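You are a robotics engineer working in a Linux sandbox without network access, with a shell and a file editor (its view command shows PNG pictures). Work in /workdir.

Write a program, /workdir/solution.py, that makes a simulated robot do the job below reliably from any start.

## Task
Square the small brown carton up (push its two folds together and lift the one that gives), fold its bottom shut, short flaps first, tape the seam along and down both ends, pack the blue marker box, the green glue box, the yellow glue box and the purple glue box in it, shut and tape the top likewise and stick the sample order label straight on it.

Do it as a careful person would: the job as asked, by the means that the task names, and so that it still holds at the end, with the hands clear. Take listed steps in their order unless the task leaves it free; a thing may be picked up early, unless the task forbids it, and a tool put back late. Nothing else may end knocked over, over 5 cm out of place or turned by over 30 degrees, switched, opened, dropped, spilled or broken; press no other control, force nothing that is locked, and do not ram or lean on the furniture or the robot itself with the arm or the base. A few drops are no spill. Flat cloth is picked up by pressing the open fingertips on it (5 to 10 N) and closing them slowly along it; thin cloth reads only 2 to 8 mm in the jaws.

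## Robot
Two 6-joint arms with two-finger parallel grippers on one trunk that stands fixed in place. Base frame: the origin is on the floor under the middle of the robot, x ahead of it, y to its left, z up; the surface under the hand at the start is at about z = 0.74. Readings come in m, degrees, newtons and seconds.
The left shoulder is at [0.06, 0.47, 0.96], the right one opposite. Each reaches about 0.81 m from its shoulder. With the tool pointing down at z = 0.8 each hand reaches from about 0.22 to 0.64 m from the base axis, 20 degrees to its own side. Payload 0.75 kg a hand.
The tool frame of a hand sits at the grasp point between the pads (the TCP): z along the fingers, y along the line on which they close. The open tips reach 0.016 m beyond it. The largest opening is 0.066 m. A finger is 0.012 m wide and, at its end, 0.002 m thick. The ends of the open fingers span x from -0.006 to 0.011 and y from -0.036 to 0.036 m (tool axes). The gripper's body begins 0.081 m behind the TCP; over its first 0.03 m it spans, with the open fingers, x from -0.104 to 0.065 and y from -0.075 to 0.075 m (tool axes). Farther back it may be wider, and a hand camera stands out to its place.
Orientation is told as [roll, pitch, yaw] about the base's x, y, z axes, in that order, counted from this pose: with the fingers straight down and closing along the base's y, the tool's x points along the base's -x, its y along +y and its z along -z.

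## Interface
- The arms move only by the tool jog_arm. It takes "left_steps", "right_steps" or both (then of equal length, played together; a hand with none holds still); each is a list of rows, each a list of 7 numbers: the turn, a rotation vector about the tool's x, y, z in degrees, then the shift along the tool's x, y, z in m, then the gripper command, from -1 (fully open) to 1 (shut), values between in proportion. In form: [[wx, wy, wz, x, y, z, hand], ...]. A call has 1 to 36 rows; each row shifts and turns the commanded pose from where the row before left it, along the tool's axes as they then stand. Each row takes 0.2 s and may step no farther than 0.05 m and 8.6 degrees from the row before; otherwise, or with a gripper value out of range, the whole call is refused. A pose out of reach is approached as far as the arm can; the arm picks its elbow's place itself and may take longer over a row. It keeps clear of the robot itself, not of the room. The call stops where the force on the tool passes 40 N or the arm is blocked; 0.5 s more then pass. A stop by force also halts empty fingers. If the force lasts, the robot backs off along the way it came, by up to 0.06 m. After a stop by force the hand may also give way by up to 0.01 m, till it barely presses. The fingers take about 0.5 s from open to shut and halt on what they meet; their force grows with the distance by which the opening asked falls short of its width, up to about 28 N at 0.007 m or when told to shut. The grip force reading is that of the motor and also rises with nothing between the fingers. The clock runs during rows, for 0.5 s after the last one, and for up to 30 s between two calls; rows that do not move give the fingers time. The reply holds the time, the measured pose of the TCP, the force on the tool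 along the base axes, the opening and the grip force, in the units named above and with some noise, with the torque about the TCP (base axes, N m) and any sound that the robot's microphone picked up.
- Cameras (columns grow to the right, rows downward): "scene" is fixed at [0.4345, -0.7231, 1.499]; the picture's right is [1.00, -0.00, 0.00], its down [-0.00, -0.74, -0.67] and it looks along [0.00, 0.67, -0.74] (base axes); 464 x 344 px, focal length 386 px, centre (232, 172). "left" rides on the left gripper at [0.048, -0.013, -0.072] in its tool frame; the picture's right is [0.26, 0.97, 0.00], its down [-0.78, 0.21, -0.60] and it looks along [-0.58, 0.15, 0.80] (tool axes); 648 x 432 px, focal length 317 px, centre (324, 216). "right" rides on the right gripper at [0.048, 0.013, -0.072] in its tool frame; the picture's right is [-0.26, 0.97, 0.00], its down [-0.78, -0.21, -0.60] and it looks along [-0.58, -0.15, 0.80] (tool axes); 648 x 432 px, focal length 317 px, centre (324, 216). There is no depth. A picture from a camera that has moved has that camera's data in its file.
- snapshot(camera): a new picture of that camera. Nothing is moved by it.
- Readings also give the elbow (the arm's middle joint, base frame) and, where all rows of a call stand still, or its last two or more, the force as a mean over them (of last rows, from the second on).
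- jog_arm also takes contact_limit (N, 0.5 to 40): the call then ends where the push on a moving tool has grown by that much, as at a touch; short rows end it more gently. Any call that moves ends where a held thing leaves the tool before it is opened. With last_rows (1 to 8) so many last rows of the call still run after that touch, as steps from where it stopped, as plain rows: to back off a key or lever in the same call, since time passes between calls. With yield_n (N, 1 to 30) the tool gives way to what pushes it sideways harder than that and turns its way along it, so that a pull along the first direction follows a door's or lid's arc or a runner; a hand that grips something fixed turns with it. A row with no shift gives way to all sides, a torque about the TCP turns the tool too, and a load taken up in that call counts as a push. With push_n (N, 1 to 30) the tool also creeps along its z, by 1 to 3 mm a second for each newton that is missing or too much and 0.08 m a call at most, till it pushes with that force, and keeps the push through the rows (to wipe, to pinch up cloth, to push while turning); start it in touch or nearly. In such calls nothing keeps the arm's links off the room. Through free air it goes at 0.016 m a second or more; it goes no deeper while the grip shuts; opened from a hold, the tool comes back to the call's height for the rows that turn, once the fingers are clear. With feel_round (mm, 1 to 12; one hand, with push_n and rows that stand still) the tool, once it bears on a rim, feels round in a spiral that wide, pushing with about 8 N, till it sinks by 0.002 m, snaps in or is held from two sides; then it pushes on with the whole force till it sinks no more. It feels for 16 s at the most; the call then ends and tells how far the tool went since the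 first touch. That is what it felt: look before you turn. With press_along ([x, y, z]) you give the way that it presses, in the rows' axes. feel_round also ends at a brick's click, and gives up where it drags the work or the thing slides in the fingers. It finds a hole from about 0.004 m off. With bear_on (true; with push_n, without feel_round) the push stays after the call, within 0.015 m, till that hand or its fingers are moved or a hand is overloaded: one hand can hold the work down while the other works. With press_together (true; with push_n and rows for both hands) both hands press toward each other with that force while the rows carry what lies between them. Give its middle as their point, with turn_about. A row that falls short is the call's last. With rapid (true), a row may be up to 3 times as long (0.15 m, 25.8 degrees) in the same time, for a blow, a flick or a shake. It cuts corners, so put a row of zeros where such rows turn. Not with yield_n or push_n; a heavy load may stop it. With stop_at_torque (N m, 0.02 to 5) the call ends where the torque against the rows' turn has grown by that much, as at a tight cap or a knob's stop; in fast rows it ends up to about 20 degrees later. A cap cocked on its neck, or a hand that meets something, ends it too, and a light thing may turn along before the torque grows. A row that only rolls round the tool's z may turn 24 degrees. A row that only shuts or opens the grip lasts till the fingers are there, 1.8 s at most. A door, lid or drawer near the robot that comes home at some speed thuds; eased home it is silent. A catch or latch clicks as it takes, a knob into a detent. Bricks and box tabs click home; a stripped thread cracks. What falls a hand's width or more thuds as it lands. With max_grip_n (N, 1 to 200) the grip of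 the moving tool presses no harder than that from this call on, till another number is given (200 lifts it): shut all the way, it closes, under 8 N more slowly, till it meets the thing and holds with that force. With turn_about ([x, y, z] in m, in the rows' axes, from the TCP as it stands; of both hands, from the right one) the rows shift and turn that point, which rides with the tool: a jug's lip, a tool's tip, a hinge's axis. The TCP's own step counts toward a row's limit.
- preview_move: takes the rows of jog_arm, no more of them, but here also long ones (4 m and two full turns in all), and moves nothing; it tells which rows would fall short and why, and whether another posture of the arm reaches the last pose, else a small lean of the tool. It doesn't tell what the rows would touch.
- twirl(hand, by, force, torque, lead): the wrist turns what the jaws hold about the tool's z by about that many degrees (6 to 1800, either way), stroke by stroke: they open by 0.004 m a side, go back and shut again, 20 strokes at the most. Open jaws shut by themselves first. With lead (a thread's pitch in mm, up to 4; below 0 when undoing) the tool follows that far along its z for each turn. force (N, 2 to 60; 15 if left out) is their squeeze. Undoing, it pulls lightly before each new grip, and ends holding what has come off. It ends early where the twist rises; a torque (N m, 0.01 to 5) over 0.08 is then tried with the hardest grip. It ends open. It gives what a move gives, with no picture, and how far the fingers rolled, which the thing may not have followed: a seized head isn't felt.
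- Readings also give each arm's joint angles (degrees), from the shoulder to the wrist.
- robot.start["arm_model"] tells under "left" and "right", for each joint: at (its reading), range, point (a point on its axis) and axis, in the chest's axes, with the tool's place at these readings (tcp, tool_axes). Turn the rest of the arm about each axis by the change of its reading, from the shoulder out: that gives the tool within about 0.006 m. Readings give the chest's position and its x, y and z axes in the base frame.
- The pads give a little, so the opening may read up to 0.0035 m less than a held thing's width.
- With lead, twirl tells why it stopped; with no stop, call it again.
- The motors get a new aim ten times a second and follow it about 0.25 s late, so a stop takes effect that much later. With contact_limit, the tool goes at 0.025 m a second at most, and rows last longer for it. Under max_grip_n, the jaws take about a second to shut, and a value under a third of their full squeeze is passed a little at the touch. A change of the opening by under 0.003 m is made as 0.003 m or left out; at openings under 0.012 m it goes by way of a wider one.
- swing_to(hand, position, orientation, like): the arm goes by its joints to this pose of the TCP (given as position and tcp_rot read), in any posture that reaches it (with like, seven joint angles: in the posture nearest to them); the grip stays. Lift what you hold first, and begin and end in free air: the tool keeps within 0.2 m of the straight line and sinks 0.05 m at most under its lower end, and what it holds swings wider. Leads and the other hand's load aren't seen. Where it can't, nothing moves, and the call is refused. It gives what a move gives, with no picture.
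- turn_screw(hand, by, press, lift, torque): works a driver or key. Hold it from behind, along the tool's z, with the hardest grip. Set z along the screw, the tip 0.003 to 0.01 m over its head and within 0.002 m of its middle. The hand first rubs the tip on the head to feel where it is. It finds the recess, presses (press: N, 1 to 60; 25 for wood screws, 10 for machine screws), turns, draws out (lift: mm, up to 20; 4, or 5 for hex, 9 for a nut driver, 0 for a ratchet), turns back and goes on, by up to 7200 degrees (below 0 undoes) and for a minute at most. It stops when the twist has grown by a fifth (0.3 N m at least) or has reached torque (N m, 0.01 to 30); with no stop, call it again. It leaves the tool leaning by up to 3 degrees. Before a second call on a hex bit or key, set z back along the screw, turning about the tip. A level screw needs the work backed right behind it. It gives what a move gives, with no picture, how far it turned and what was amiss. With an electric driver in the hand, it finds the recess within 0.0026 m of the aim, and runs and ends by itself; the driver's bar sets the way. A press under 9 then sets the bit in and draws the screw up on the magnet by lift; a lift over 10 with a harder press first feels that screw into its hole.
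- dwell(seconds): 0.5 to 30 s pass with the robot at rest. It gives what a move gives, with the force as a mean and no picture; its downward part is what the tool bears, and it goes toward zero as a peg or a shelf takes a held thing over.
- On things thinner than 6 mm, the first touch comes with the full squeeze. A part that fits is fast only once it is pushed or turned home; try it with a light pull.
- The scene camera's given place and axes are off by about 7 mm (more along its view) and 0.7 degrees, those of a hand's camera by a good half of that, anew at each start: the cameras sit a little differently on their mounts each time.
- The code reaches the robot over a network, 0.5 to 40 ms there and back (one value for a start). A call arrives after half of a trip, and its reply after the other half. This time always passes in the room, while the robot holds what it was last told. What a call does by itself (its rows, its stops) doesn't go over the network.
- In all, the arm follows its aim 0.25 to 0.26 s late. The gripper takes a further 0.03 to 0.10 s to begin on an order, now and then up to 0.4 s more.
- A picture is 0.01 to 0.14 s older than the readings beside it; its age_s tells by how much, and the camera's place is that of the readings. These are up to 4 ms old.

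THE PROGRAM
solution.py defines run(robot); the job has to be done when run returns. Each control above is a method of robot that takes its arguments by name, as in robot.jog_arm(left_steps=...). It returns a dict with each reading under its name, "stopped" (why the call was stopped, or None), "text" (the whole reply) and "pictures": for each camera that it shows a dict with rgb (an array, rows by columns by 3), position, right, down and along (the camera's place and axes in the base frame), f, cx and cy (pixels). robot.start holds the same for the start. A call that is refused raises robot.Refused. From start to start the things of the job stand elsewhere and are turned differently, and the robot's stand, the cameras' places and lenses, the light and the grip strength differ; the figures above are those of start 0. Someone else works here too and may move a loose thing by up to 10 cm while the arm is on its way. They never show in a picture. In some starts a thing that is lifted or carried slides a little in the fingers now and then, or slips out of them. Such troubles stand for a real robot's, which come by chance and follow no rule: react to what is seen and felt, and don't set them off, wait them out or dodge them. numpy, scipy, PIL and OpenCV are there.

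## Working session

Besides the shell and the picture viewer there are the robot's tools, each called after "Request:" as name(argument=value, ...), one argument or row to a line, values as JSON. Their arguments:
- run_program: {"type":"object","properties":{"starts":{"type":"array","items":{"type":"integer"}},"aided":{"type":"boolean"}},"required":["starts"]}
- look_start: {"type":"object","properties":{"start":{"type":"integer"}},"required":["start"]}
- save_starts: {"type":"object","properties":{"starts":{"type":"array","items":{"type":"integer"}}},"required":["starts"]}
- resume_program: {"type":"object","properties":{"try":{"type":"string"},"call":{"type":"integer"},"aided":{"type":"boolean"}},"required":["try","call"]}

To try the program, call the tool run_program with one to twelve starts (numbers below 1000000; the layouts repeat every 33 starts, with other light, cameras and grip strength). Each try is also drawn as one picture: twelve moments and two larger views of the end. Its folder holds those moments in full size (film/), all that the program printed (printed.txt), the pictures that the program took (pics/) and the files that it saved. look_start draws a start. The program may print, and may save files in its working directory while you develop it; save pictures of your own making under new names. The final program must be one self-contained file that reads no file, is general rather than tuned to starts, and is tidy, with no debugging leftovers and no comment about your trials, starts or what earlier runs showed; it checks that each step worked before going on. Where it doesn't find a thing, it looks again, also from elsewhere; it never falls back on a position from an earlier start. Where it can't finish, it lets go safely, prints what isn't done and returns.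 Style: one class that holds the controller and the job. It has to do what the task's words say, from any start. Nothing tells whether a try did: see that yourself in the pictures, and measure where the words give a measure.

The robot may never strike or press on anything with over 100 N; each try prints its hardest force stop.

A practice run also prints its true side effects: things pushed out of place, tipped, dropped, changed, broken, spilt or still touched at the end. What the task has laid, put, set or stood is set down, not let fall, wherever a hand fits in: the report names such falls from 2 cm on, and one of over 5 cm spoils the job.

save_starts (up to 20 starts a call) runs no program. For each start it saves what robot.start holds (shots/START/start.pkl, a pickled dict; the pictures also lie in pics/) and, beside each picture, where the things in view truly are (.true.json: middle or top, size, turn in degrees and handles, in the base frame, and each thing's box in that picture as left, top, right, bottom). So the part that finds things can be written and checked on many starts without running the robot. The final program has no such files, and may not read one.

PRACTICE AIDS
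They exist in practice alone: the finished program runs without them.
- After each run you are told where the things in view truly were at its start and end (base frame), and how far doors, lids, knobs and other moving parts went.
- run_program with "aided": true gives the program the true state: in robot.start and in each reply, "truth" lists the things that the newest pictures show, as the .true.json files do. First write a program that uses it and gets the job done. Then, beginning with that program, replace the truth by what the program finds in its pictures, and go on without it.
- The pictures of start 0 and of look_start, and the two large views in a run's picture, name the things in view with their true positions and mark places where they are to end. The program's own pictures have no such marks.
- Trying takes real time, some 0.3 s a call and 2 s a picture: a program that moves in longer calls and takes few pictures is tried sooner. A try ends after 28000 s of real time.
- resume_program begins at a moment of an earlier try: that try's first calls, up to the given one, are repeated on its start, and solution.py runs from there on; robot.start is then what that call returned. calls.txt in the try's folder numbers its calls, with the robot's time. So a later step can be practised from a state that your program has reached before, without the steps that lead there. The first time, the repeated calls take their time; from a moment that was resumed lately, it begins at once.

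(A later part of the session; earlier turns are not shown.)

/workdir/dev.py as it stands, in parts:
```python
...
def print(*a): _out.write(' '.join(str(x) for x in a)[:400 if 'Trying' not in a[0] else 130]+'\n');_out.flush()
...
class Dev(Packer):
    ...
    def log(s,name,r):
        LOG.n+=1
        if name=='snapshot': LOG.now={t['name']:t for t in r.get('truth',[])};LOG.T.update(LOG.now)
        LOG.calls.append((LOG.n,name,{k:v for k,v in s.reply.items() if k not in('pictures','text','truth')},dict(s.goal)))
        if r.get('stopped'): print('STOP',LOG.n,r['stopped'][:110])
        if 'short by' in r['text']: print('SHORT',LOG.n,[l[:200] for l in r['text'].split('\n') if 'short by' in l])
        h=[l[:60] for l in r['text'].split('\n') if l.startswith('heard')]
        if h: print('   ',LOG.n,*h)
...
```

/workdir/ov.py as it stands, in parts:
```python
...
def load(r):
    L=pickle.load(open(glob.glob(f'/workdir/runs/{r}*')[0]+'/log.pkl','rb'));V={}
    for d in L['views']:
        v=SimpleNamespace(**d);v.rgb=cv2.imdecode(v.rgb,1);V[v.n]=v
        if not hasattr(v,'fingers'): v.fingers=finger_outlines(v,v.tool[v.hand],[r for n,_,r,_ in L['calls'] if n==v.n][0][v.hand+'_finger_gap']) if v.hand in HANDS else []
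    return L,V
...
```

```bash
cd /workdir && python3 - <<'E'
import pickle,glob
for d in sorted(glob.glob('runs/128_*'))[:5]:
    L=pickle.load(open(d+'/log.pkl','rb'));S=L['states']
    for k in 2,3,18:
        a,b=S[k][0],S[k+1][0]
        print(d[-3:],k,sorted({(round(r['left_finger_gap']*1e3,1),round(r['right_finger_gap']*1e3,1)) for n,_,r,_ in L['calls'] if a<n<=b and min(r['left_finger_gap'],r['right_finger_gap'])<.006})[:7])
E
sed -n '/== 16 /,/== 18 /p' runs/128_start316/out.txt | cut -c1-200;  sed -n '/== 12 /,/== 13 /p' runs/128_start314/out.txt | cut -c1-200
```

```text
312 2 [(0.0, 64.8), (0.0, 65.1), (0.0, 65.5), (0.0, 65.8), (0.0, 66.1)]
312 3 [(2.4, 2.4)]
312 18 [(29.7, 0.0), (65.8, 0.0), (65.8, 1.0)]
313 2 [(0.0, 65.3), (0.0, 65.4), (0.0, 65.7), (0.0, 66.0)]
313 3 [(2.3, 2.3), (2.3, 2.5)]
313 18 [(30.0, 0.0), (66.0, 0.0)]
314 2 [(0.0, 65.1), (0.0, 65.5), (0.0, 65.9)]
314 3 [(2.2, 2.2)]
314 18 [(30.0, 0.0), (65.9, 0.0), (65.9, 1.1)]
315 2 [(0.0, 65.1), (0.0, 65.3), (0.0, 65.6), (0.0, 65.9)]
315 3 [(2.4, 2.4)]
315 18 [(30.5, 0.0), (65.6, 0.0), (65.6, 0.5)]
316 2 [(0.0, 65.0), (0.0, 65.4), (0.0, 65.7), (0.0, 66.1)]
316 3 [(2.3, 2.3)]
316 18 [(30.0, 0.0), (66.1, 0.0)]
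== 16 tape the top n458 t824
  do action [50, 0] [0]
  conf 461 gun (0,-1,1) 271 28
  conf 463 gun (1,-1,1) 232 76
  do show_gun [20] [0]
  inspect 470 (4,0,-5,0,-1,2) 0.73 180 true roller(2,-1,2) centre(2,-2,-4)
  do stroke [20] [0, 0]
  conf 474 carton (-1,0,0) 87 0
    483 heard: rip
[486] follow 8 R(506,-80,1010) e(-6,5,2) F(12,3,-4) g22| roller(134,14,-44) model(116,5,-32) B(362,-132,793) y160 t90 BT91 FT91 LT104 LW88 RB90 RT104 
    487 heard: rip
    490 heard: rip
    491 heard: rip
    493 heard: snap
    496 heard: rip, rip, snap
Trying to tape the top: the tape has torn on the seam
  see 508 carton NOT (390,-52,-20,90,90,100,90,100) moved(0,0,0) err(79,-23,-6) 0.64 74 0.56 85 upright 11
  see 510 carton  (308,-31,-13,90,79,100,79,100) moved(-82,20,6) err(-3,-3,1) 0.98 274 0.54 164 upright 3
  do action [50, 0, 0] [0]
  see 520 gun  (645,-439,-7) moved(19,0,-1) err(-4,4,-1) 0.79 123 0.78 124 upright 5
  do action [78, 58] [0, 0]
  conf 525 carton (0,0,1) 115 0
  see 534 carton  (384,-56,-20,90,83,99,84,100) moved(-2,-1,0) err(-1,-2,1) 0.99 363
  do action [50, 0] [0]
  conf 538 gun (1,-2,1) 267 31
  conf 541 gun (1,-1,2) 219 81
  do show_gun [20] [0]
  inspect 550 (-4,0,1,1,-2,2) 0.77 171 true roller(1,-2,-3) centre(1,-3,-2)
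  do stroke [20] [0, 0]
  conf 554 carton (1,0,-1) 82 2
    563 heard: rip
    564 heard: rip
[566] follow 5 R(500,-97,1011) e(-5,3,2) F(11,3,-3) g22| roller(136,6,-40) model(119,3,-32) B(357,-136,792) y159 t90 BT90 FT90 LT104 LW88 RT104 
    567 heard: rip
    570 heard: rip
    572 heard: rip, rip
    577 heard: rip, rip, rip, rip
    581 heard: rip
[582] follow 0 R(96,50,930) e(1,2,-2) F(-7,2,-2) g22| roller(-133,3,-32) model(-136,1,-15) B(358,-137,792) y159 t90 BT91 FT91 LT104 LW88 RT104 
    583 heard: rip, snap, rip
    585 heard: snap
  see 589 carton  (385,-58,-20,91,87,99,91,100) moved(1,-2,0) err(-1,-3,1) 0.99 198
[591] end B(358,-137,792) y159 t90 BB90 BT91 FT90 LT104 LW88 RT104 
== 17 put the gun back n591 t1085
  do action [50, 0, 0] [0]
  see 601 gun  (639,-435,-7) moved(12,4,-1) err(-3,4,-1) 0.79 123 0.79 125 upright 5
[603] end B(358,-137,792) y159 t90 
== 18 stick the label on n603 t1108
== 12 pack the green box n370 t683
  do pick [180, 22, -10] [0]
  conf 372 green (-1,2,0) 45 0
  conf 374 green (-1,0,1) 60 11
  inspect 378 (0,-1,4,0,0,0) 0.83 73 
  do lower [0, 0] [0]
  inspect 381 (0,-1,-1,0,0,0) 0.99 86 
  conf 382 carton (3,0,-1) 41 7
  inside p=49,-84 y(0,58,21,0,0) p(48,-29,21,-88,0) g(-9,-27,25,-89,0)
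  do nudge [20, 180] [0]
  inside p=39,-84 y(1,58,21,0,0) p(36,-29,21,89,0) g(-11,-27,25,89,0)
  do nudge [12, 180] [0]
  inside p=39,-84 y(1,59,21,0,0) p(34,-29,21,-89,0) g(-13,-26,25,-89,0)
  do nudge [12, 180] [0]
  inside p=39,-84 y(1,58,21,0,0) p(33,-28,21,-88,0) g(-14,-26,25,-88,0)
  inside g=4,-78 y(1,58,21,0,0) p(33,-28,21,-88,0) g(-14,-26,25,-88,0)
Trying to pack the green box: the arms cannot get at it
  see 428 carton  (369,35,-29,92,-9,-21,-21,-21) moved(18,-11,-3) err(0,-2,-1) 0.96 300
  inside p=38,-84 y(1,58,21,0,0) p(33,-28,21,-88,0) g(-14,-26,25,-88,0)
  inside g=-13,-74 y(1,58,21,0,0) p(33,-28,21,-88,0) g(-14,-26,25,-88,0)
[434] end B(330,-41,792) y152 t90 BB90 BT-22 FT-20 LT-20 LW88 RB90 RT-20 
== 13 pack the blue box n434 t809
```

```bash
cd /workdir && ls && wc -l src/* && cat src/80_job.py
```

```text
an1.py
an2.py
an3.py
an4.py
an5.py
an6.py
an7.py
an8.py
an9.py
b.sh
ba.py
bl.py
bl2.pkl
bl2.py
cl.py
cq.py
crop.py
ctl0.py
dev.py
dry.py
e1.py
ed.py
ends.py
ex
film.py
final_a.py
go.sh
gr.py
gr2.py
inside.pkl
kin.py
layouts.pkl
lib.py
lib_old.py
lst.py
mk.py
mont.py
o.sh
old
ov.py
pics
rs.py
rt.py
rt2.py
runs
sh.sh
shots
sm.sh
solution.py
src
src_a
start0
sv.py
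svl.py
t_b.py
t_br.py
t_bx.py
t_c4.py
t_c5.py
t_c6.py
t_cal.py
t_cal2.py
t_cal3.py
t_col.py
t_design.py
t_e2.py
t_ev.py
t_f.py
t_fm.py
t_g.py
t_g2.py
t_g3.py
t_gp.py
t_gr.py
t_gr2.py
t_gr3.py
t_in.py
t_in2.py
t_in3.py
t_in4.py
t_k.py
t_k2.py
t_l.py
t_li.py
t_lo.py
t_m.py
t_mv.py
t_nu.py
t_nu2.py
t_p.py
t_q.py
t_r.py
t_s.py
t_sg.py
t_sl.py
t_sq.py
t_st.py
t_st2.py
t_tp.py
t_tq.py
t_v.py
t_w.py
t_wb.py
t_wb2.py
t_x.py
t_y.py
t_z.py
top.py
v
vt.py
   80 src/00_head.py
  166 src/05_math.py
  114 src/06_solid.py
   68 src/07_calibration.py
  181 src/08_vision.py
  211 src/10_motion.py
  145 src/20_plan.py
  163 src/30_see.py
  220 src/40_boxes.py
  299 src/50_carton.py
  121 src/60_tape.py
   96 src/70_label.py
   77 src/80_job.py
    4 src/99_run.py
 1945 total

    # ---- The job

    def steps(self):
        sealing, filling, closing = (partial(self.handily, best) for best in (SEALING, FILLING, CLOSING))
        return {'look over the table': self.survey,
                'make room': self.make_room,
                'square the carton up': self.square,
                'stand it on its top': self.upend,
                'fold the short bottom flaps': self.crease,
                'fold the long bottom flaps': partial(sealing, self.fold),
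                'tape the bottom': partial(sealing, self.tape),
                'put the gun down': self.return_gun,
                'turn the carton over': partial(filling, self.turn_over),
                'spread the top flaps': partial(filling, self.flare),
                **{f'pack the {name} box': partial(filling, partial(self.pack, name)) for name in BOXES},
                'fold the short top flaps': partial(filling, self.crease),
                'fold the long top flaps': partial(closing, self.fold),
                'tape the top': partial(closing, self.tape),
                'put the gun back': self.return_gun,
                'stick the label on': partial(filling, self.label),
                'rub the label down': partial(filling, self.rub_label),
                'take the hands away': partial(self.park, *HANDS)}

    def withdraw(self):
        """Take the hands off the work. What has slipped out of them lies somewhere below."""
        for hand, held in self.held.items():
            self.push[hand] = np.zeros(3)
            if held and abs(self.opening(hand) - held.width) > .007:
                T, self.held[hand] = self.tool(hand) @ held.pose, None
                self.note(held.name, [*T[:2, 3], heading(T)])
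                self.doubtful.add(held.name)
        for hand in HANDS:
            with suppress(Trouble):
                self.grip({hand: 0 if self.held[hand] else max(self.gap[hand], min(OPEN, self.opening(hand) + .02))}, None)
        for hand, (back, up) in product(HANDS, ((.02, .015), (0, .04), (0, .04))):
            if self.clearance(hand, self.goal[hand]) < .06:
                with suppress(Trouble):
                    self.shift({hand: up * Z - back * self.target(hand)[:3, 2]}, speed=.06)

    def attempt(self, title, step):
        """Do a step. After trouble, take the hands away, look again at the things concerned and start it over."""
        self.doubtful, self.alarms, self.failures = set(), set(), Counter()
        for self.tries in range(TRIES):
            try:
                for name in sorted(self.doubtful & set(self.place) & set(self.world)):
                    self.watch(name)
                    self.doubtful.remove(name)
                step()
                return True
            except (Trouble, ValueError) as trouble:
                print(f'Trying to {title}: {trouble}')
                self.withdraw()
        return False

    def free_hands(self):
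        if self.held[LEFT]:
            self.put_aside(self.held[LEFT].name)
        if self.held[RIGHT] and self.held[RIGHT].name == 'gun':
            self.return_gun()
        if self.held[RIGHT]:
            self.grip({RIGHT: OPEN})
            self.held[RIGHT] = None

    def give_up(self):
        """Put down what the hands hold, and take them away."""
        for step in self.free_hands, partial(self.park, *HANDS):
            self.attempt('clear up', step)

    def work(self):
        steps = self.steps()
        for k, (title, step) in enumerate(steps.items()):
            if not self.attempt(title, step):
                self.give_up()
                print('Not done:', '; '.join(list(steps)[k:]))
                return
        print('The carton is packed, taped and labelled.')
```

```bash
cd /workdir && cat src/50_carton.py
```

```text
    # ---- The carton

    def rim(self):
        """The middle of the upper end of the standing carton."""
        return carton_pose(self.stance, self.place['carton']) @ pose(HEIGHT / 2 * Z)

    def foresee(self, stance, figures, long=0., short=0.):
        """Note how the carton should stand after a motion."""
        self.stance = stance
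        self.note('carton', [*figures[:3], 2 if stance == 'flat' else 90, long, short, long, short])
        self.require(lambda: self.nearness('carton', ['table'] + ['stand'] * (stance == 'flat')) > .004 + .006 * self.wary,
                     'the carton would touch something')

    def drag(self, goal):
        """Slide the flat carton under the fingertips of both hands."""
        def slide(across, tilt):
            def at(figures, z):
                points = {h: carry(flat_pose(*figures), (-.15 * SIDE[h], across, .011 + z)) for h in HANDS}
                return {h: tips(p, pointing(unit((p - SHOULDER[h]) * [1, 1, 0]), tilt)) for h, p in points.items()}

            self.gap = {h: .004 for h in HANDS}
            self.reach(at(self.place['carton'][:3], .06))
            self.confirm('carton')
            way = np.linspace(self.place['carton'][:3], goal, 4)
            self.move(at(way[0], .001), speed=.06)
            self.press({h: -7 * Z for h in HANDS})
            self.move(*(at(figures, .001) for figures in way[1:]), speed=.04, turn=10)
            self.move(at(goal, .06), pushes={h: 0 * Z for h in HANDS})
            for figures in way[2:]:
                self.foresee('flat', figures)

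        self.perform(slide, product((-.04, 0, .04), (0, 9)), touching=['carton'])
        self.watch('carton')

    def site(self, best, *steps, sliding=False):
        """A place for the standing carton, as near as can be to the best one, at which these steps can be done."""
        def workable(figures, wary):
            if sliding:
                self.slide(figures)
            self.wary = wary
            self.foresee(self.stance, figures, *self.place['carton'][4:6])
            for step in steps:
                step()

        best = np.maximum(best, (self.table[0, 0] + .045, -1, -90))
        places = best + np.array(list(product((0, .015, .03), np.arange(-3, 5) * .015, (0, 5, -5, 10))))
        places = sorted(places, key=lambda f: norm((f - best) * [1, 1, .003]))[:50]
        return next((f for wary in (1, .4, 0) for f in places if self.feasible(workable, f, wary)), best)

    def slide(self, goal):
        """Slide the standing carton to a goal between the open fingers of both hands."""
        def action(*tilts):
            def at(figures, out=0., up=0.):
                T = flat_pose(*figures, self.rim()[2, 3] - .03 + up)
                return {h: T @ corner(SIDE[h] * (.0883 + out) * Y, pointing(-SIDE[h] * Y, tilt)) for h, tilt in zip(HANDS, tilts)}

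            start, self.gap = self.place['carton'], {h: OPEN for h in HANDS}
            self.reach(at(start[:3], .045, .03))
            self.confirm('carton')
            self.move(at(start[:3], .02), at(start[:3]), speed=.05)
            self.press({h: -6 * SIDE[h] * self.rim()[:3, 1] for h in HANDS})
            self.move(*(at(figures) for figures in np.linspace(start[:3], goal, 4)[1:]), speed=.04, turn=10)
            self.press({h: 0 * Z for h in HANDS})
            self.move(at(goal, .02), at(goal, .045, .03), speed=.05)
            self.foresee(self.stance, goal, *start[4:6])

        self.perform(action, product((78, 68, 58), repeat=2), touching=['carton'])
        self.watch('carton')

    def handily(self, best, step):
        """Do a step on the standing carton. If it stands badly for that, free the hands and slide it first."""
        if not self.feasible(step):
            self.free_hands()
            self.slide(self.site(best, step, sliding=True))
        step()

    def feel_table(self):
        """Lower both hands in small steps till they sink no more."""
        hands = () if self.rehearsal else HANDS
        for _ in range(7):
            if hands:
                before = {h: self.tool(h)[2, 3] for h in hands}
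                self.shift({h: -.002 * Z for h in hands})
                hands = [h for h in hands if before[h] - self.tool(h)[2, 3] > .0004]

    def square(self):
        """Push the folds together, lift the right one, and bend the walls beyond square so that they stay there.

        Where the right arm would not reach, the left hand slides the carton toward it on the way.
        """
        def left(out, z=0.):
            return {LEFT: T @ tips(np.array([-.2425 - out, 0, floor[LEFT] + z + .0015]), pointing(X, 45) @ rz(turn))}

        def right(radius, angle, tilt, z=0., pivot=0.):
            return {RIGHT: T @ corner((pivot, 0, floor[RIGHT] + BOARD + z) + radius * ry(-angle) @ X, pointing(-X, tilt))}

        def top(angle, z=0.):
            return {LEFT: T @ tips((-.18, 0, BOARD + z) + WIDTH * ry(-angle) @ X, pointing(X, 0) @ rz(turn))}

        def span():
            return norm(carry(self.tool(LEFT), TIP * Z) - carry(self.tool(RIGHT), (-.006, 0, TIP)))

        def action(late, slide, way):
            nonlocal T, turn, floor
            T, turn, floor, self.gap = start, way, {h: 0. for h in HANDS}, {LEFT: 0, RIGHT: OPEN}
            self.reach({**left(.032, .07), **right(.164, shear, early, .07)})
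            self.confirm('carton')
            low = {**left(.032), **right(.164, 2, early)}
            self.move({h: shifted(low[h], .004 * Z) for h in HANDS}, speed=.06)
            self.feel_table()
            floor, table = {h: (self.tool(h) - low[h])[2, 3] + .0005 for h in HANDS}, self.tool(LEFT)[2, 3]
            self.move({**left(.032, .002), **right(.164, shear, early)}, speed=.04)
            for out in .025, .016, .007, -.002:
                floor[LEFT] += max(0, table + .002 - self.tool(LEFT)[2, 3])
                self.move(left(out, .002), speed=.03)
            self.shift({LEFT: (table + .0005 - self.tool(LEFT)[2, 3]) * Z})
            if shear < 12:
                self.foresee('flat', [*carry(T, (WIDTH - LENGTH) / 2 * X)[:2], heading(T)])
                shut = span()
                for angle, radius in (4.5, .394), (8, .39), (11, .385), (12, .376):
                    self.move(right(radius, angle, early + 2, pivot=-.241), speed=.04)
                    if span() < shut - .005:
                        break
                else:
                    self.move(right(.4, 7, early, pivot=-.241), right(.165, 6, early), right(.19, 4, early), left(.015, .01), speed=.04)
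                    self.expect(False, 'the carton does not open')
            marks, foot = [], inverse(T) @ self.target(LEFT)
            for angle in range(max(35, 10 * int(shear / 10) + 15), 96, 10):
                T = start @ pose(np.interp(angle, [25, 65], [0, slide]) * X)
                marks.append({LEFT: T @ foot, **right(.16, angle, np.interp(angle, [35, 95], [30, late]))})
            self.move(*marks, speed=.05)
            self.move(right(.157, 97, late), speed=.03)
            self.move({**left(.03, .01), **right(.157, 99, late)}, left(.1, .08), left(.12, .2), top(98, .04), speed=.1)
            self.move(top(98), speed=.05)
            self.press({LEFT: -15 * Z})
            self.move({**top(107), **right(.165, 106, late)}, speed=.05)
            self.shift({RIGHT: .06 * T[:3, 0] + .08 * Z})
            self.move(top(118), top(129, -.002), speed=.05, pushes={LEFT: -5 * Z})
            self.call('dwell', seconds=4)
            self.move(top(120), top(110), top(100), top(90), top(90, .05), speed=.08, pushes={LEFT: 0 * Z})
            self.foresee('lying', [*carry(T, -LENGTH / 2 * X)[:2], heading(T)])

        shear, T, turn, floor = self.place['carton'][3], None, None, None
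        start = flat_pose(*self.place['carton'][:3]) @ pose(((LENGTH - WIDTH * cos(shear)) / 2 + .018) * X)
        early = (33, 37, 30)[self.tries % 3]
        if shear < 78:
            if self.stance == 'flat' and not self.rehearsal and not self.feasible(self.square):
                self.make_room()
                return self.square()
            self.perform(action, product((28, 36), (0, .03, .06), (90, -90)), touching=['carton', 'table'])
            self.watch('carton')
        return self.expect(self.place['carton'][3] > 78, 'the carton is not square')

    def upend(self):
        """Take the carton by its short bottom flaps and stand it on its top flaps."""
        def action(up, lean, *end):
            def at(angle, lift=0., back=0.):
                start, share = self.place['carton'], angle / 90
                p = (1 - share) * carry(carton_pose('lying', start), .117 * Z)[:2] + share * np.array(end)
                T = flat_pose(*p, (1 - share) * start[2] - 90 * share, TABLE + .254 * sin(angle) + .0883 * cos(angle) + lift)
                R = pointing(Y, 90 - lean)
                return {h: T @ pose(R=rx(-angle)) @ pose((-.1215 * SIDE[h], 0, up) - back * R[:, 2], R) for h in HANDS}

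            self.gap = {h: .04 for h in HANDS}
            self.reach(at(0, back=.07))
            self.confirm('carton')
            self.move(at(0, back=.04))
            self.settle(*HANDS)
            self.move(at(0), speed=.06)
            self.grip({h: 0 for h in HANDS})
            self.move(*(at(angle, .02) for angle in range(0, 91, 15)), speed=.1)
            self.move(at(90), speed=.04)
            self.grip({h: .03 for h in HANDS})
            self.shift({h: .04 * Z - .03 * X for h in HANDS})
            self.foresee('upended', [*end, -90])

        grasps = (0, 27), (0, 32), (.025, 27), (.05, 20), (.04, 27)
        ends = [x for x in (.385, .365, .345, .325) if x > min(.38, self.table[0, 0] + .07)]
        if self.stance != 'upended':
            self.square()
            self.perform(action, [(*grasp, x, 0) for grasp in grasps for x in ends], touching=['carton'])
            self.watch('carton')
        self.expect(self.stance == 'upended', 'the carton does not stand')

    def crease(self):
        """Fold both short flaps in, pinch them against their walls, and take the carton by them to where it can be shut."""
        def action(*leans):
            def at(x, z, gap=OPEN):
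                mark = {}
                for hand, lean in zip(HANDS, leans):
                    point = np.array([SIDE[hand] * (x - .1215 - gap / 2), lean / 400 - .02, z - BOARD])
                    mark[hand] = self.rim() @ tips(point, pointing(Y, lean * np.interp(x, [-.05, .04], [2, 1])))
                return mark

            self.gap = {h: OPEN for h in HANDS}
            self.reach(at(-.05, .1))
            self.confirm('carton')
            self.move(at(-.05, .06), *(at(.055 * sin(a) - .004 * cos(a), .055 * cos(a) + .004 * sin(a)) for a in (-15, 0, 20, 40, 60, 80, 95)),
                      at(.05, -.022), speed=.06)
            self.expect(all(self.tool(h)[2, 3] < self.target(h)[2, 3] + .015 for h in HANDS), 'a short flap is not folded in')
            self.insist(at(.005, -.022, .008), gaps={h: 0 for h in HANDS}, speed=.02, max_grip_n=200)
            self.call('dwell', seconds=3)
            pinched = self.rehearsal or all(.0038 < self.opening(h) < .012 for h in HANDS)
            start, marks = self.place['carton'], []
            for figures in np.linspace(start[:3], goal if pinched else start[:3], 5):
                self.foresee(self.stance, figures, start[4], 100)
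                marks.append(at(.005, -.012 if self.stance == 'upended' else -.02, .008))
            self.move(*marks, at(.005, -.02, .008), speed=.08)
            self.insist(at(.052, -.022), gaps={h: OPEN for h in HANDS}, speed=.03)
            self.move(at(.052, .02), at(-.03, .03))
            self.expect(pinched, 'something is in the way of a short flap')

        best = SEALING if self.stance == 'upended' else CLOSING
        goal = best if self.rehearsal else self.site(best, self.fold, self.tape)
        self.perform(action, product((0, 10), (18, 22)), touching=['carton'])
        self.watch('carton')

    def insist(self, mark, **options):
        """A move in which the fingers may lose their touch with the work."""
        for _ in range(4):
            try:
                return self.move(mark, **options)
            except Trouble as trouble:
                if 'left the tool' not in str(trouble):
                    raise
        raise Trouble('the fingers keep losing their hold')

    def fold(self):
        """Fold both long flaps in at once, and hold them down till their creases have taken it."""
        def action(most):
            def at(a, z=0.):
                p = rx(a) @ (0, .002, .062) + (0, .0865, z + .002)
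                tilt = np.interp(a, [0, 70], [20, most])
                return {h: self.rim() @ corner(p * (1, SIDE[h], 1), pointing(-SIDE[h] * Y, tilt)) for h in HANDS}

            first, self.gap = min(self.place['carton'][[4, 6]].min(), 0) - 18, {h: OPEN for h in HANDS}
            self.reach(at(first, .05))
            self.confirm('carton')
            self.move(at(first))
            self.move(*(at(a) for a in np.linspace(first, 92, 9)[1:]), speed=.05)
            self.call('dwell', seconds=4)
            self.move(at(75), at(50), at(30), at(30, .04), speed=.08)
            self.foresee(self.stance, self.place['carton'], 52, 100)

        self.perform(action, [(48,), (44,), (40,)], touching=['carton'])
        self.watch('carton')
        self.expect(self.place['carton'][[4, 6]].min() > 35, 'the long flaps do not stay in')

    def turn_over(self):
        """Clamp the carton by its long walls. The right hand rolls it over, with the left fingertips for a pivot."""
        def action(share):
            def at(angle, lift=0., out=0.):
                z = max(.106 * cos(angle), -.0845 * cos(angle)) + .1233 * abs(sin(angle)) + lift
                T = flat_pose(*(start + angle / 180 * (goal - start)), TABLE + z)
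                down, dip = ry(angle) @ -Z, np.interp(angle, [0, 60, 120, 180], [7, 0, 0, -9])
                return {LEFT: T @ tips((.0883 + out) * Y, pointing(-Y, 81)),
                        RIGHT: T @ tips(-(.0883 + out) * Y, frame(Y * cos(dip) + down * sin(dip), -down) @ rz(12))}

            start, across, self.gap = self.place['carton'][:3], self.rim()[:3, 1], {LEFT: 0, RIGHT: OPEN}
            goal = start + share * (np.maximum(FILLING, (self.table[0, 0] + .045, -1, -90)) - start)
            self.reach(at(0, .04, .035))
            self.confirm('carton')
            self.move(at(0, 0, .02), at(0, 0, .006))
            self.settle(*HANDS)
            self.move(at(0), speed=.03)
            self.press({h: -14 * SIDE[h] * across for h in HANDS})
            self.move(at(0, .02), speed=.04)
            self.move(*(at(angle, .02) for angle in range(15, 181, 15)), speed=.08, turn=25)
            self.move(at(180, -.001), speed=.03)
            self.press({h: 0 * Z for h in HANDS})
            self.move(at(180, 0, .015), at(180, .04, .035), speed=.05)
            self.foresee('upright', goal)

        if self.stance != 'upright':
            self.perform(action, [(1,), (.5,), (0,)], touching=['carton'])
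            self.watch('carton')

    def flare(self):
        """Bend the top flaps outward, so that there is room for the hand between them."""
        def action(side, half, flap, turns):
            def at(a, up=0., back=0.):
                return {h: self.rim() @ tips(SIDE[h] * side * (half + flap * sin(a) + .031 - back) + (flap * cos(a) - .018 + up) * Z, R)
                        for h, R in zip(HANDS, turns)}

            self.gap = {h: OPEN for h in HANDS}
            self.reach(at(0, .04, .015))
            self.confirm('carton')
            self.move(at(0, 0, .015))
            self.move(at(0), at(12), at(25), at(38), speed=.05)
            self.call('dwell', seconds=3)
            self.move(at(15), at(15, .04))

        self.perform(partial(action, Y, .0865, LONG_FLAP), [([pointing(-X, -t)] * 2,) for t in (10, 18)], touching=['carton'])
        self.foresee('upright', self.place['carton'], -19)
        self.perform(partial(action, -X, .1215, SHORT_FLAP), [([pointing(-Y, 0), pointing(Y, t)],) for t in (25, 32, 39)],
                     touching=['carton'])
        self.foresee('upright', self.place['carton'], -19, -19)
        self.watch('carton')
```

```bash
cd /workdir && cat src/00_head.py src/10_motion.py
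```

```text
"""Square up a carton, tape its bottom, pack four boxes, tape its top and label it."""
from collections import Counter
from contextlib import suppress
from functools import partial
from itertools import combinations, product
from types import SimpleNamespace

import cv2
import numpy as np
from scipy.optimize import least_squares
from scipy.sparse import csgraph
from scipy.spatial.transform import Rotation

X, Y, Z = np.eye(3)
HANDS = LEFT, RIGHT = 'left', 'right'
SIDE, OTHER = {LEFT: 1., RIGHT: -1.}, {LEFT: RIGHT, RIGHT: LEFT}
TABLE = .74
TRIES = 8

# The arms. Angles are in degrees, lengths in metres.
SHOULDER = {h: np.array([.06, .47 * SIDE[h], .96]) for h in HANDS}
JOINT_SIGN = {LEFT: np.array([-1., 1, 1, -1, 1, -1]), RIGHT: np.ones(6)}
JOINT_MIN = np.array([-175., -104, 2, -175, -105, -175])
JOINT_MAX = np.array([175., 70, 178, 175, 126, 175])
UPPER_ARM, FOREARM, HAND_LENGTH = np.array([.0595, 0, .3]), .3, .2
TOOL_DOWN = np.diag([-1., 1, -1])
FRICTION = np.array([.19, .98, .40, .16, .20, .20])
SAG = np.array([0, .27, .10, .45, .30, 0])
ARM_MASSES, SHOULDER_TORQUE = np.array([1.26, 1.18, .485]), 14.
OPEN, TIP = .066, .016
GIVE = np.array([.29, .15, .13, .7, .45, 3.6])

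# Spheres that fill a hand, in the tool's axes: x, y, z, radius, and the jaw that they ride on.
HAND_SPHERES = np.array([(0, jaw * y, z, r, jaw) for jaw in (-1, 1) for y, z, r in (
    (.001, .011, .005), (.004, -.003, .009), (.008, -.022, .015), (.013, -.052, .024))]
    + [(0, y, -.093, .023, 0) for y in (-.058, -.02, .02, .058)]
    + [(.042, y, -.094, .024, 0) for y in (-.012, .012)]
    + [(x, 0, -.125, .033, 0) for x in (-.045, -.083)] + [(0, 0, z, .037, 0) for z in (-.13, -.17, -.21)])
MOUNTS = np.array([SHOULDER[h] - .11 * Z for h in HANDS]), np.full(2, .12)
CUBE = np.array(list(product((-.5, .5), repeat=3)))

# Postures that show the table from many sides, and the spread of each arm's errors.
SURVEY = np.array([[-8., 3, 81, 29, 105, 50], [-35, -27, 154, 85, 57, 115], [-42, -41, 138, 83, 70, 122],
                   [-14, 25, 68, 87, 106, 68], [31, 14, 68, 33, 109, 40], [29, 36, 66, 5, 71, -92],
                   [65, 12, 87, -58, 88, -87], [65, -38, 139, -91, 22, -133], [70, -8, 130, -121, 30, -111],
                   [68, -18, 132, -41, 45, -3], [13, -13, 100, 14, 88, 13]])
SPREAD = np.array([1.5, .7, .7, 4, 2, 3, .003, .003, .003, .4, .4, .01, .004, .004, .004, .4, .4, .4])
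REST = np.array([13., -13, 90, 0, 88, 13])

# The things. The carton's length, width and height are those between its creases.
LENGTH, WIDTH, HEIGHT, BOARD = .24, .17, .101, .0035
LONG_FLAP, SHORT_FLAP = .087, .082
BOXES = {'yellow': (.11, .053, .028), 'purple': (.11, .053, .028), 'green': (.102, .042, .042), 'blue': (.14, .04, .04)}
LABEL, DROOP, FEEDER, FEEDER_TOP = (.114, .076, .0005), 13, (.12, .118, .075), .816
ROLLER, SLANTS = np.array([.1415, -.0505, 0]), (50, 42, 34, 28, 22, 14, 6)
EMPTY = SimpleNamespace(points=np.zeros((1, 3)), width=0, mass=0, tip=TIP * Z)

# Where the carton best stands while its bottom is shut, while it is packed and while its top is shut.
SEALING, FILLING, CLOSING = np.array([(.37, -.05, -20), (.38, .025, -25), (.386, -.055, -20)])

# For each box: its place and yaw in the carton, its roll, the tool's tilt, and by how much the fingers open to let it go.
PACKING = {'yellow': ((0, .04, 0), 0, 18, 0, .006), 'purple': ((.045, -.03, 0), -90, 0, 22, .006),
           'green': ((-.011, -.028, 0), -90, 0, 22, .005), 'blue': ((-.01, -.006, .041), -90, 0, 22, .02)}

# After each box: between which marks along the carton the middles of boxes must lie, for the next box and the short flaps.
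MARKS = {'yellow': [('yellow', -.008, .008)], 'purple': [('purple', .038, .058)],
         'green': [('purple', .02, .039), ('green', -.024, 0)], 'blue': [('blue', -.014, .003)]}

# The stages of the carton, with the angles of its walls, long flaps and short flaps, and how far they may be off in each stance.
STAGES = [('flat', 2, 0, 0), ('lying', 25, 0, 0), ('lying', 50, 0, 0), ('lying', 85, 0, 0),
          *((stance, 90, *flaps) for stance in ('upended', 'upright') for flaps in ((0, 0), (0, 100), (52, 100), (90, 100)))]
LOOSENESS = {'flat': [.01] * 5, 'lying': [10, 3, 3, 3, 3], 'upended': [3, 15, 15, 15, 15], 'upright': [.5, 15, 15, 15, 15]}

# Colours: least and most hue, and least saturation.
COLOURS = {'brown': (15, 47, .2), 'orange': (12, 42, .42), 'yellow': (43, 70, .22), 'green': (120, 180, .23),
           'purple': (250, 330, .14), 'blue': (200, 240, .3), 'table': (180, 225, .13)}
# Colours inside the carton: the logarithms of red and of blue over green, less those of the card.
TINTS = {'brown': (0, 0), 'yellow': (0, -.35), 'purple': (.1, .55), 'green': (-.5, .05), 'blue': (-.5, .6)}
CELL = .005
GRID = np.stack(np.meshgrid(np.arange(.1, 1.05, CELL), np.arange(-.75, .75, CELL), indexing='ij'), -1)


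class Packer:
    """The controller and the job."""

    def __init__(self, robot):
        self.robot = robot
        self.reply = robot.start
        self.heard = ''
        self.tries = 0
        self.random = np.random.default_rng(0)

        # The arms: their models, what they were told, and what they hold and push.
        self.nominal = {h: arm_model(h) for h in HANDS}
        self.arm = dict(self.nominal)
        self.aim = {h: self.read(h) for h in HANDS}
        self.adrift = {h: True for h in HANDS}
        self.goal = {h: self.joints(h) for h in HANDS}
        self.lead = {h: np.zeros(6) for h in HANDS}
        self.trim = {h: np.zeros(6) for h in HANDS}
        self.gap = {h: OPEN for h in HANDS}
        self.push = {h: np.zeros(3) for h in HANDS}
        self.held = {h: None for h in HANDS}

        # Planning: whether motions are only thought through and need room to spare, the wrists' postures and what may be touched.
        self.rehearsal, self.wary = False, 0
        self.flip = {}
        self.touching = ()

        # The room: the figures of the things, and the cuboids that fill them and the furniture.
        self.white, self.mount, self.lens = {}, {}, pose()
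        self.stance = 'flat'
        self.place = {}
        self.world = {'table': [block([-1, -2, 0], [2, 2, TABLE])], 'stand': [block([-1, -.65, 0], [.182, .65, .838])],
                      'leaflet': leaflet_solids(np.zeros((0, 3)))}
        self.table = None
        self.zones = []
        self.home = {}
        self.doubtful, self.alarms, self.failures = set(), set(), Counter()

    # ---- Readings and motion

    def call(self, name, **arguments):
        """Call the robot. If it refuses or stops, go on from where the arms have got to."""
        if self.rehearsal:
            return None
        try:
            reply = getattr(self.robot, name)(**arguments)
        except self.robot.Refused as refusal:
            reply = {'text': '', 'stopped': str(refusal)}
        self.heard += ''.join(line for line in reply['text'].splitlines() if line.startswith('heard'))
        if 'left_position' in reply:
            self.reply = reply
        if reply['stopped'] or 'would meet' in reply['text']:
            self.adopt(*HANDS)
            raise Trouble(reply['stopped'] or 'the robot is in its own way')
        return reply

    def expect(self, good, trouble):
        if not (good or self.rehearsal):
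            raise Trouble(trouble)

    def require(self, test, trouble):
        """A condition that is only tested in a rehearsal."""
        if self.rehearsal and not test():
            raise Trouble(trouble)

    def listen(self, sound, trouble):
        """Expect a sound since the last time."""
        heard, self.heard = self.heard, ''
        self.expect(sound in heard, trouble)

    def read(self, hand):
        R = Rotation.from_euler('xyz', self.reply[hand + '_tcp_rot'], degrees=True).as_matrix() @ TOOL_DOWN
        return pose(self.reply[hand + '_position'], R)

    def joints(self, hand):
        return np.delete(self.reply[hand + '_joint angles'], 2)

    def target(self, hand):
        return forward(self.arm[hand], self.goal[hand])

    def tool(self, hand):
        """Where the tool truly is."""
        if self.rehearsal:
            return self.target(hand)
        q = self.joints(hand)
        return forward(self.arm[hand], q) @ inverse(forward(self.nominal[hand], q)) @ self.read(hand)

    def opening(self, hand):
        return self.reply[hand + '_finger_gap']

    def command(self, hand):
        """The pose to ask for so that the arm gets to its goal despite friction, sag and load, and pushes as it should."""
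        T, axes, origins = chain(self.arm[hand], self.goal[hand])
        held = self.held[hand] or EMPTY
        own, load, pushing = (np.sum(axes * np.cross(point - origins, force), axis=1) for point, force in (
            (origins[3] + .08 * T[:3, 2], 9.81 * Z), (carry(T, held.points.mean(0)), 9.81 * held.mass * Z),
            (carry(T, held.tip), self.push[hand])))
        q = self.goal[hand] + FRICTION * self.lead[hand] + self.trim[hand]
        return forward(self.nominal[hand], np.clip(q + SAG * own + GIVE * (load + pushing), JOINT_MIN + .1, JOINT_MAX - .1))

    def play(self, paths, hold=1, gaps=None, pushes=None, **options):
        """Follow lists of joint angles, one for each row, while the openings and the pushes go over to new ones."""
        if self.rehearsal:
            return self.imagine(paths, gaps or {})
        count = max(len(p) for p in paths.values()) + hold
        gaps = {h: (self.gap[h], (gaps or {}).get(h, self.gap[h])) for h in paths}
        pushes = {h: (self.push[h], (pushes or {}).get(h, self.push[h])) for h in paths}
        for first in range(0, count, 36):
            steps = {}
            for hand, path in paths.items():
                rows = steps[hand + '_steps'] = []
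                for k in range(first, min(first + 36, count)):
                    q = path[min(k, len(path) - 1)]
                    step, self.goal[hand] = q - self.goal[hand], q
                    share = min(1, (k + 1) / len(path))
                    self.gap[hand], self.push[hand] = (a + share * (b - a) for a, b in (gaps[hand], pushes[hand]))
                    self.lead[hand] = np.clip(self.lead[hand] + step / .06, -1, 1)
                    self.trim[hand] = self.trim[hand] * np.exp(-np.abs(step).max() / 15)
                    aim = self.command(hand)
                    far, turn = apart(self.aim[hand], aim)
                    aim = blend(self.aim[hand], aim, 1 / max(1, far / .0495, turn / 8.5))
                    row, self.aim[hand] = inverse(self.aim[hand]) @ aim, aim
                    shut = float(np.clip(1 - 2 * self.gap[hand] / OPEN, -1, 1))
                    rows.append([*rotvec(row[:3, :3]).tolist(), *row[:3, 3].tolist(), shut])
            self.call('jog_arm', **steps, **options)
        return None

    def adopt(self, *hands):
        for hand in hands:
            self.goal[hand], self.lead[hand], self.trim[hand] = self.joints(hand), np.zeros(6), np.zeros(6)
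            self.push[hand], self.adrift[hand] = np.zeros(3), True
            self.aim[hand] = self.command(hand)

    def move(self, *marks, speed=.12, turn=30., **options):
        """Take the tools along straight lines through marks, each of which has a pose for one hand or both."""
        poses = {h: [self.target(h)] for h in HANDS if any(h in mark for mark in marks)}
        for mark in marks:
            legs = {h: (way[-1], mark.get(h, way[-1])) for h, way in poses.items()}
            seconds = max(max(far / speed, angle / turn) for far, angle in (apart(*leg) for leg in legs.values()))
            rows = int(seconds / .2 - 1e-6) + 1
            for hand, way in poses.items():
                way += [blend(*legs[hand], (k + 1) / rows) for k in range(rows)]
        paths = {}
        for hand, way in poses.items():
            path = min(postures(self.arm[hand], np.array(way)), key=lambda q: np.abs(q[0] - self.goal[hand]).sum())
            if leeway(path[1:]).min() < 0 or np.abs(np.diff(path, axis=0)).max() > 30:
                raise Trouble(f'the {hand} arm cannot follow its way')
            paths[hand] = path[1:]
        self.play(paths, **options)

    def probe(self, mark):
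        """A slow move that should touch nothing, and stops if it does."""
        self.move(mark, speed=.025, contact_limit=min(16 + 4 * self.tries, 40))

    def shift(self, steps, **options):
        self.move({h: shifted(self.target(h), step) for h, step in steps.items()}, **options)

    def sweep(self, ends):
        """Take the arms to these postures by their joints. Where the wrist bends over to its other side, they pause while it is straight."""
        paths = {h: [self.goal[h]] for h in ends}
        for hand, end in ends.items():
            path, start, stops = paths[hand], self.goal[hand], [end]
            if start[4] * end[4] < 0:
                stops = [start + (end - start) * start[4] / (start - end)[4]] * 5 + stops
            for stop in stops:
                marks = forward(self.arm[hand], np.linspace(path[-1], stop, 9))
                far, angle = np.max([apart(a, b) for a, b in zip(marks, marks[1:])], axis=0) * 8
                rows = int(max(far / .04, angle / 7.5, np.abs(stop - path[-1]).max() / 9) * (1.5 if self.held[hand] else 1)) + 1
                path += list(np.linspace(path[-1], stop, rows + 1)[1:])
        self.play({h: path[1:] for h, path in paths.items()})

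    def settle(self, *hands, tolerance=.0015):
        """In free air, take out what is left between the goal and the arm."""
        for _ in range(3):
            off = [h for h in hands if apart(self.tool(h), self.target(h))[0] > tolerance]
            if not off:
                return
            for hand in off:
                q = nearest_posture(self.arm[hand], self.tool(hand), self.goal[hand])
                error = self.goal[hand] - (self.joints(hand) if q is None or abs(q[4]) < 15 else q)
                wrong = np.abs(error) > tolerance * np.array([45, 45, 60, 100, 100, 200])
                behind = np.sign(error) == np.sign(self.lead[hand])
                self.trim[hand] = self.trim[hand] + wrong * error * np.where(behind, 1, .5)
                self.lead[hand] = np.where(wrong, np.sign(error), self.lead[hand])
            self.play({h: [self.goal[h]] for h in off})

    def anchor(self, hand):
        """In free air, swing to the goal, which makes the robot's commanded pose known again."""
        aim = self.command(hand)
        angles = Rotation.from_matrix(aim[:3, :3] @ TOOL_DOWN).as_euler('xyz', degrees=True)
        like = np.insert(self.goal[hand], 2, 0)
        self.call('swing_to', hand=hand, position=aim[:3, 3].tolist(), orientation=angles.tolist(), like=like.tolist())
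        self.aim[hand], self.adrift[hand] = aim, False

    def grip(self, gaps, force=200):
        self.play({h: [self.goal[h]] for h in gaps}, hold=5, gaps=gaps, **{'max_grip_n': force} if force else {})

    def press(self, pushes):
        self.play({h: [self.goal[h]] * 4 for h in pushes}, pushes=pushes)

    def follow(self, hand, way):
        """Where a pushing hand has sunk in, go after it so that the push keeps up. Returns by how much."""
        total = 0
        for _ in range(2):
            more = min((self.tool(hand) - self.target(hand))[:3, 3] @ way - .004, .016 - total)
            if more > .002:
                self.shift({hand: more * way}, speed=.02)
                total += more
        return total
```

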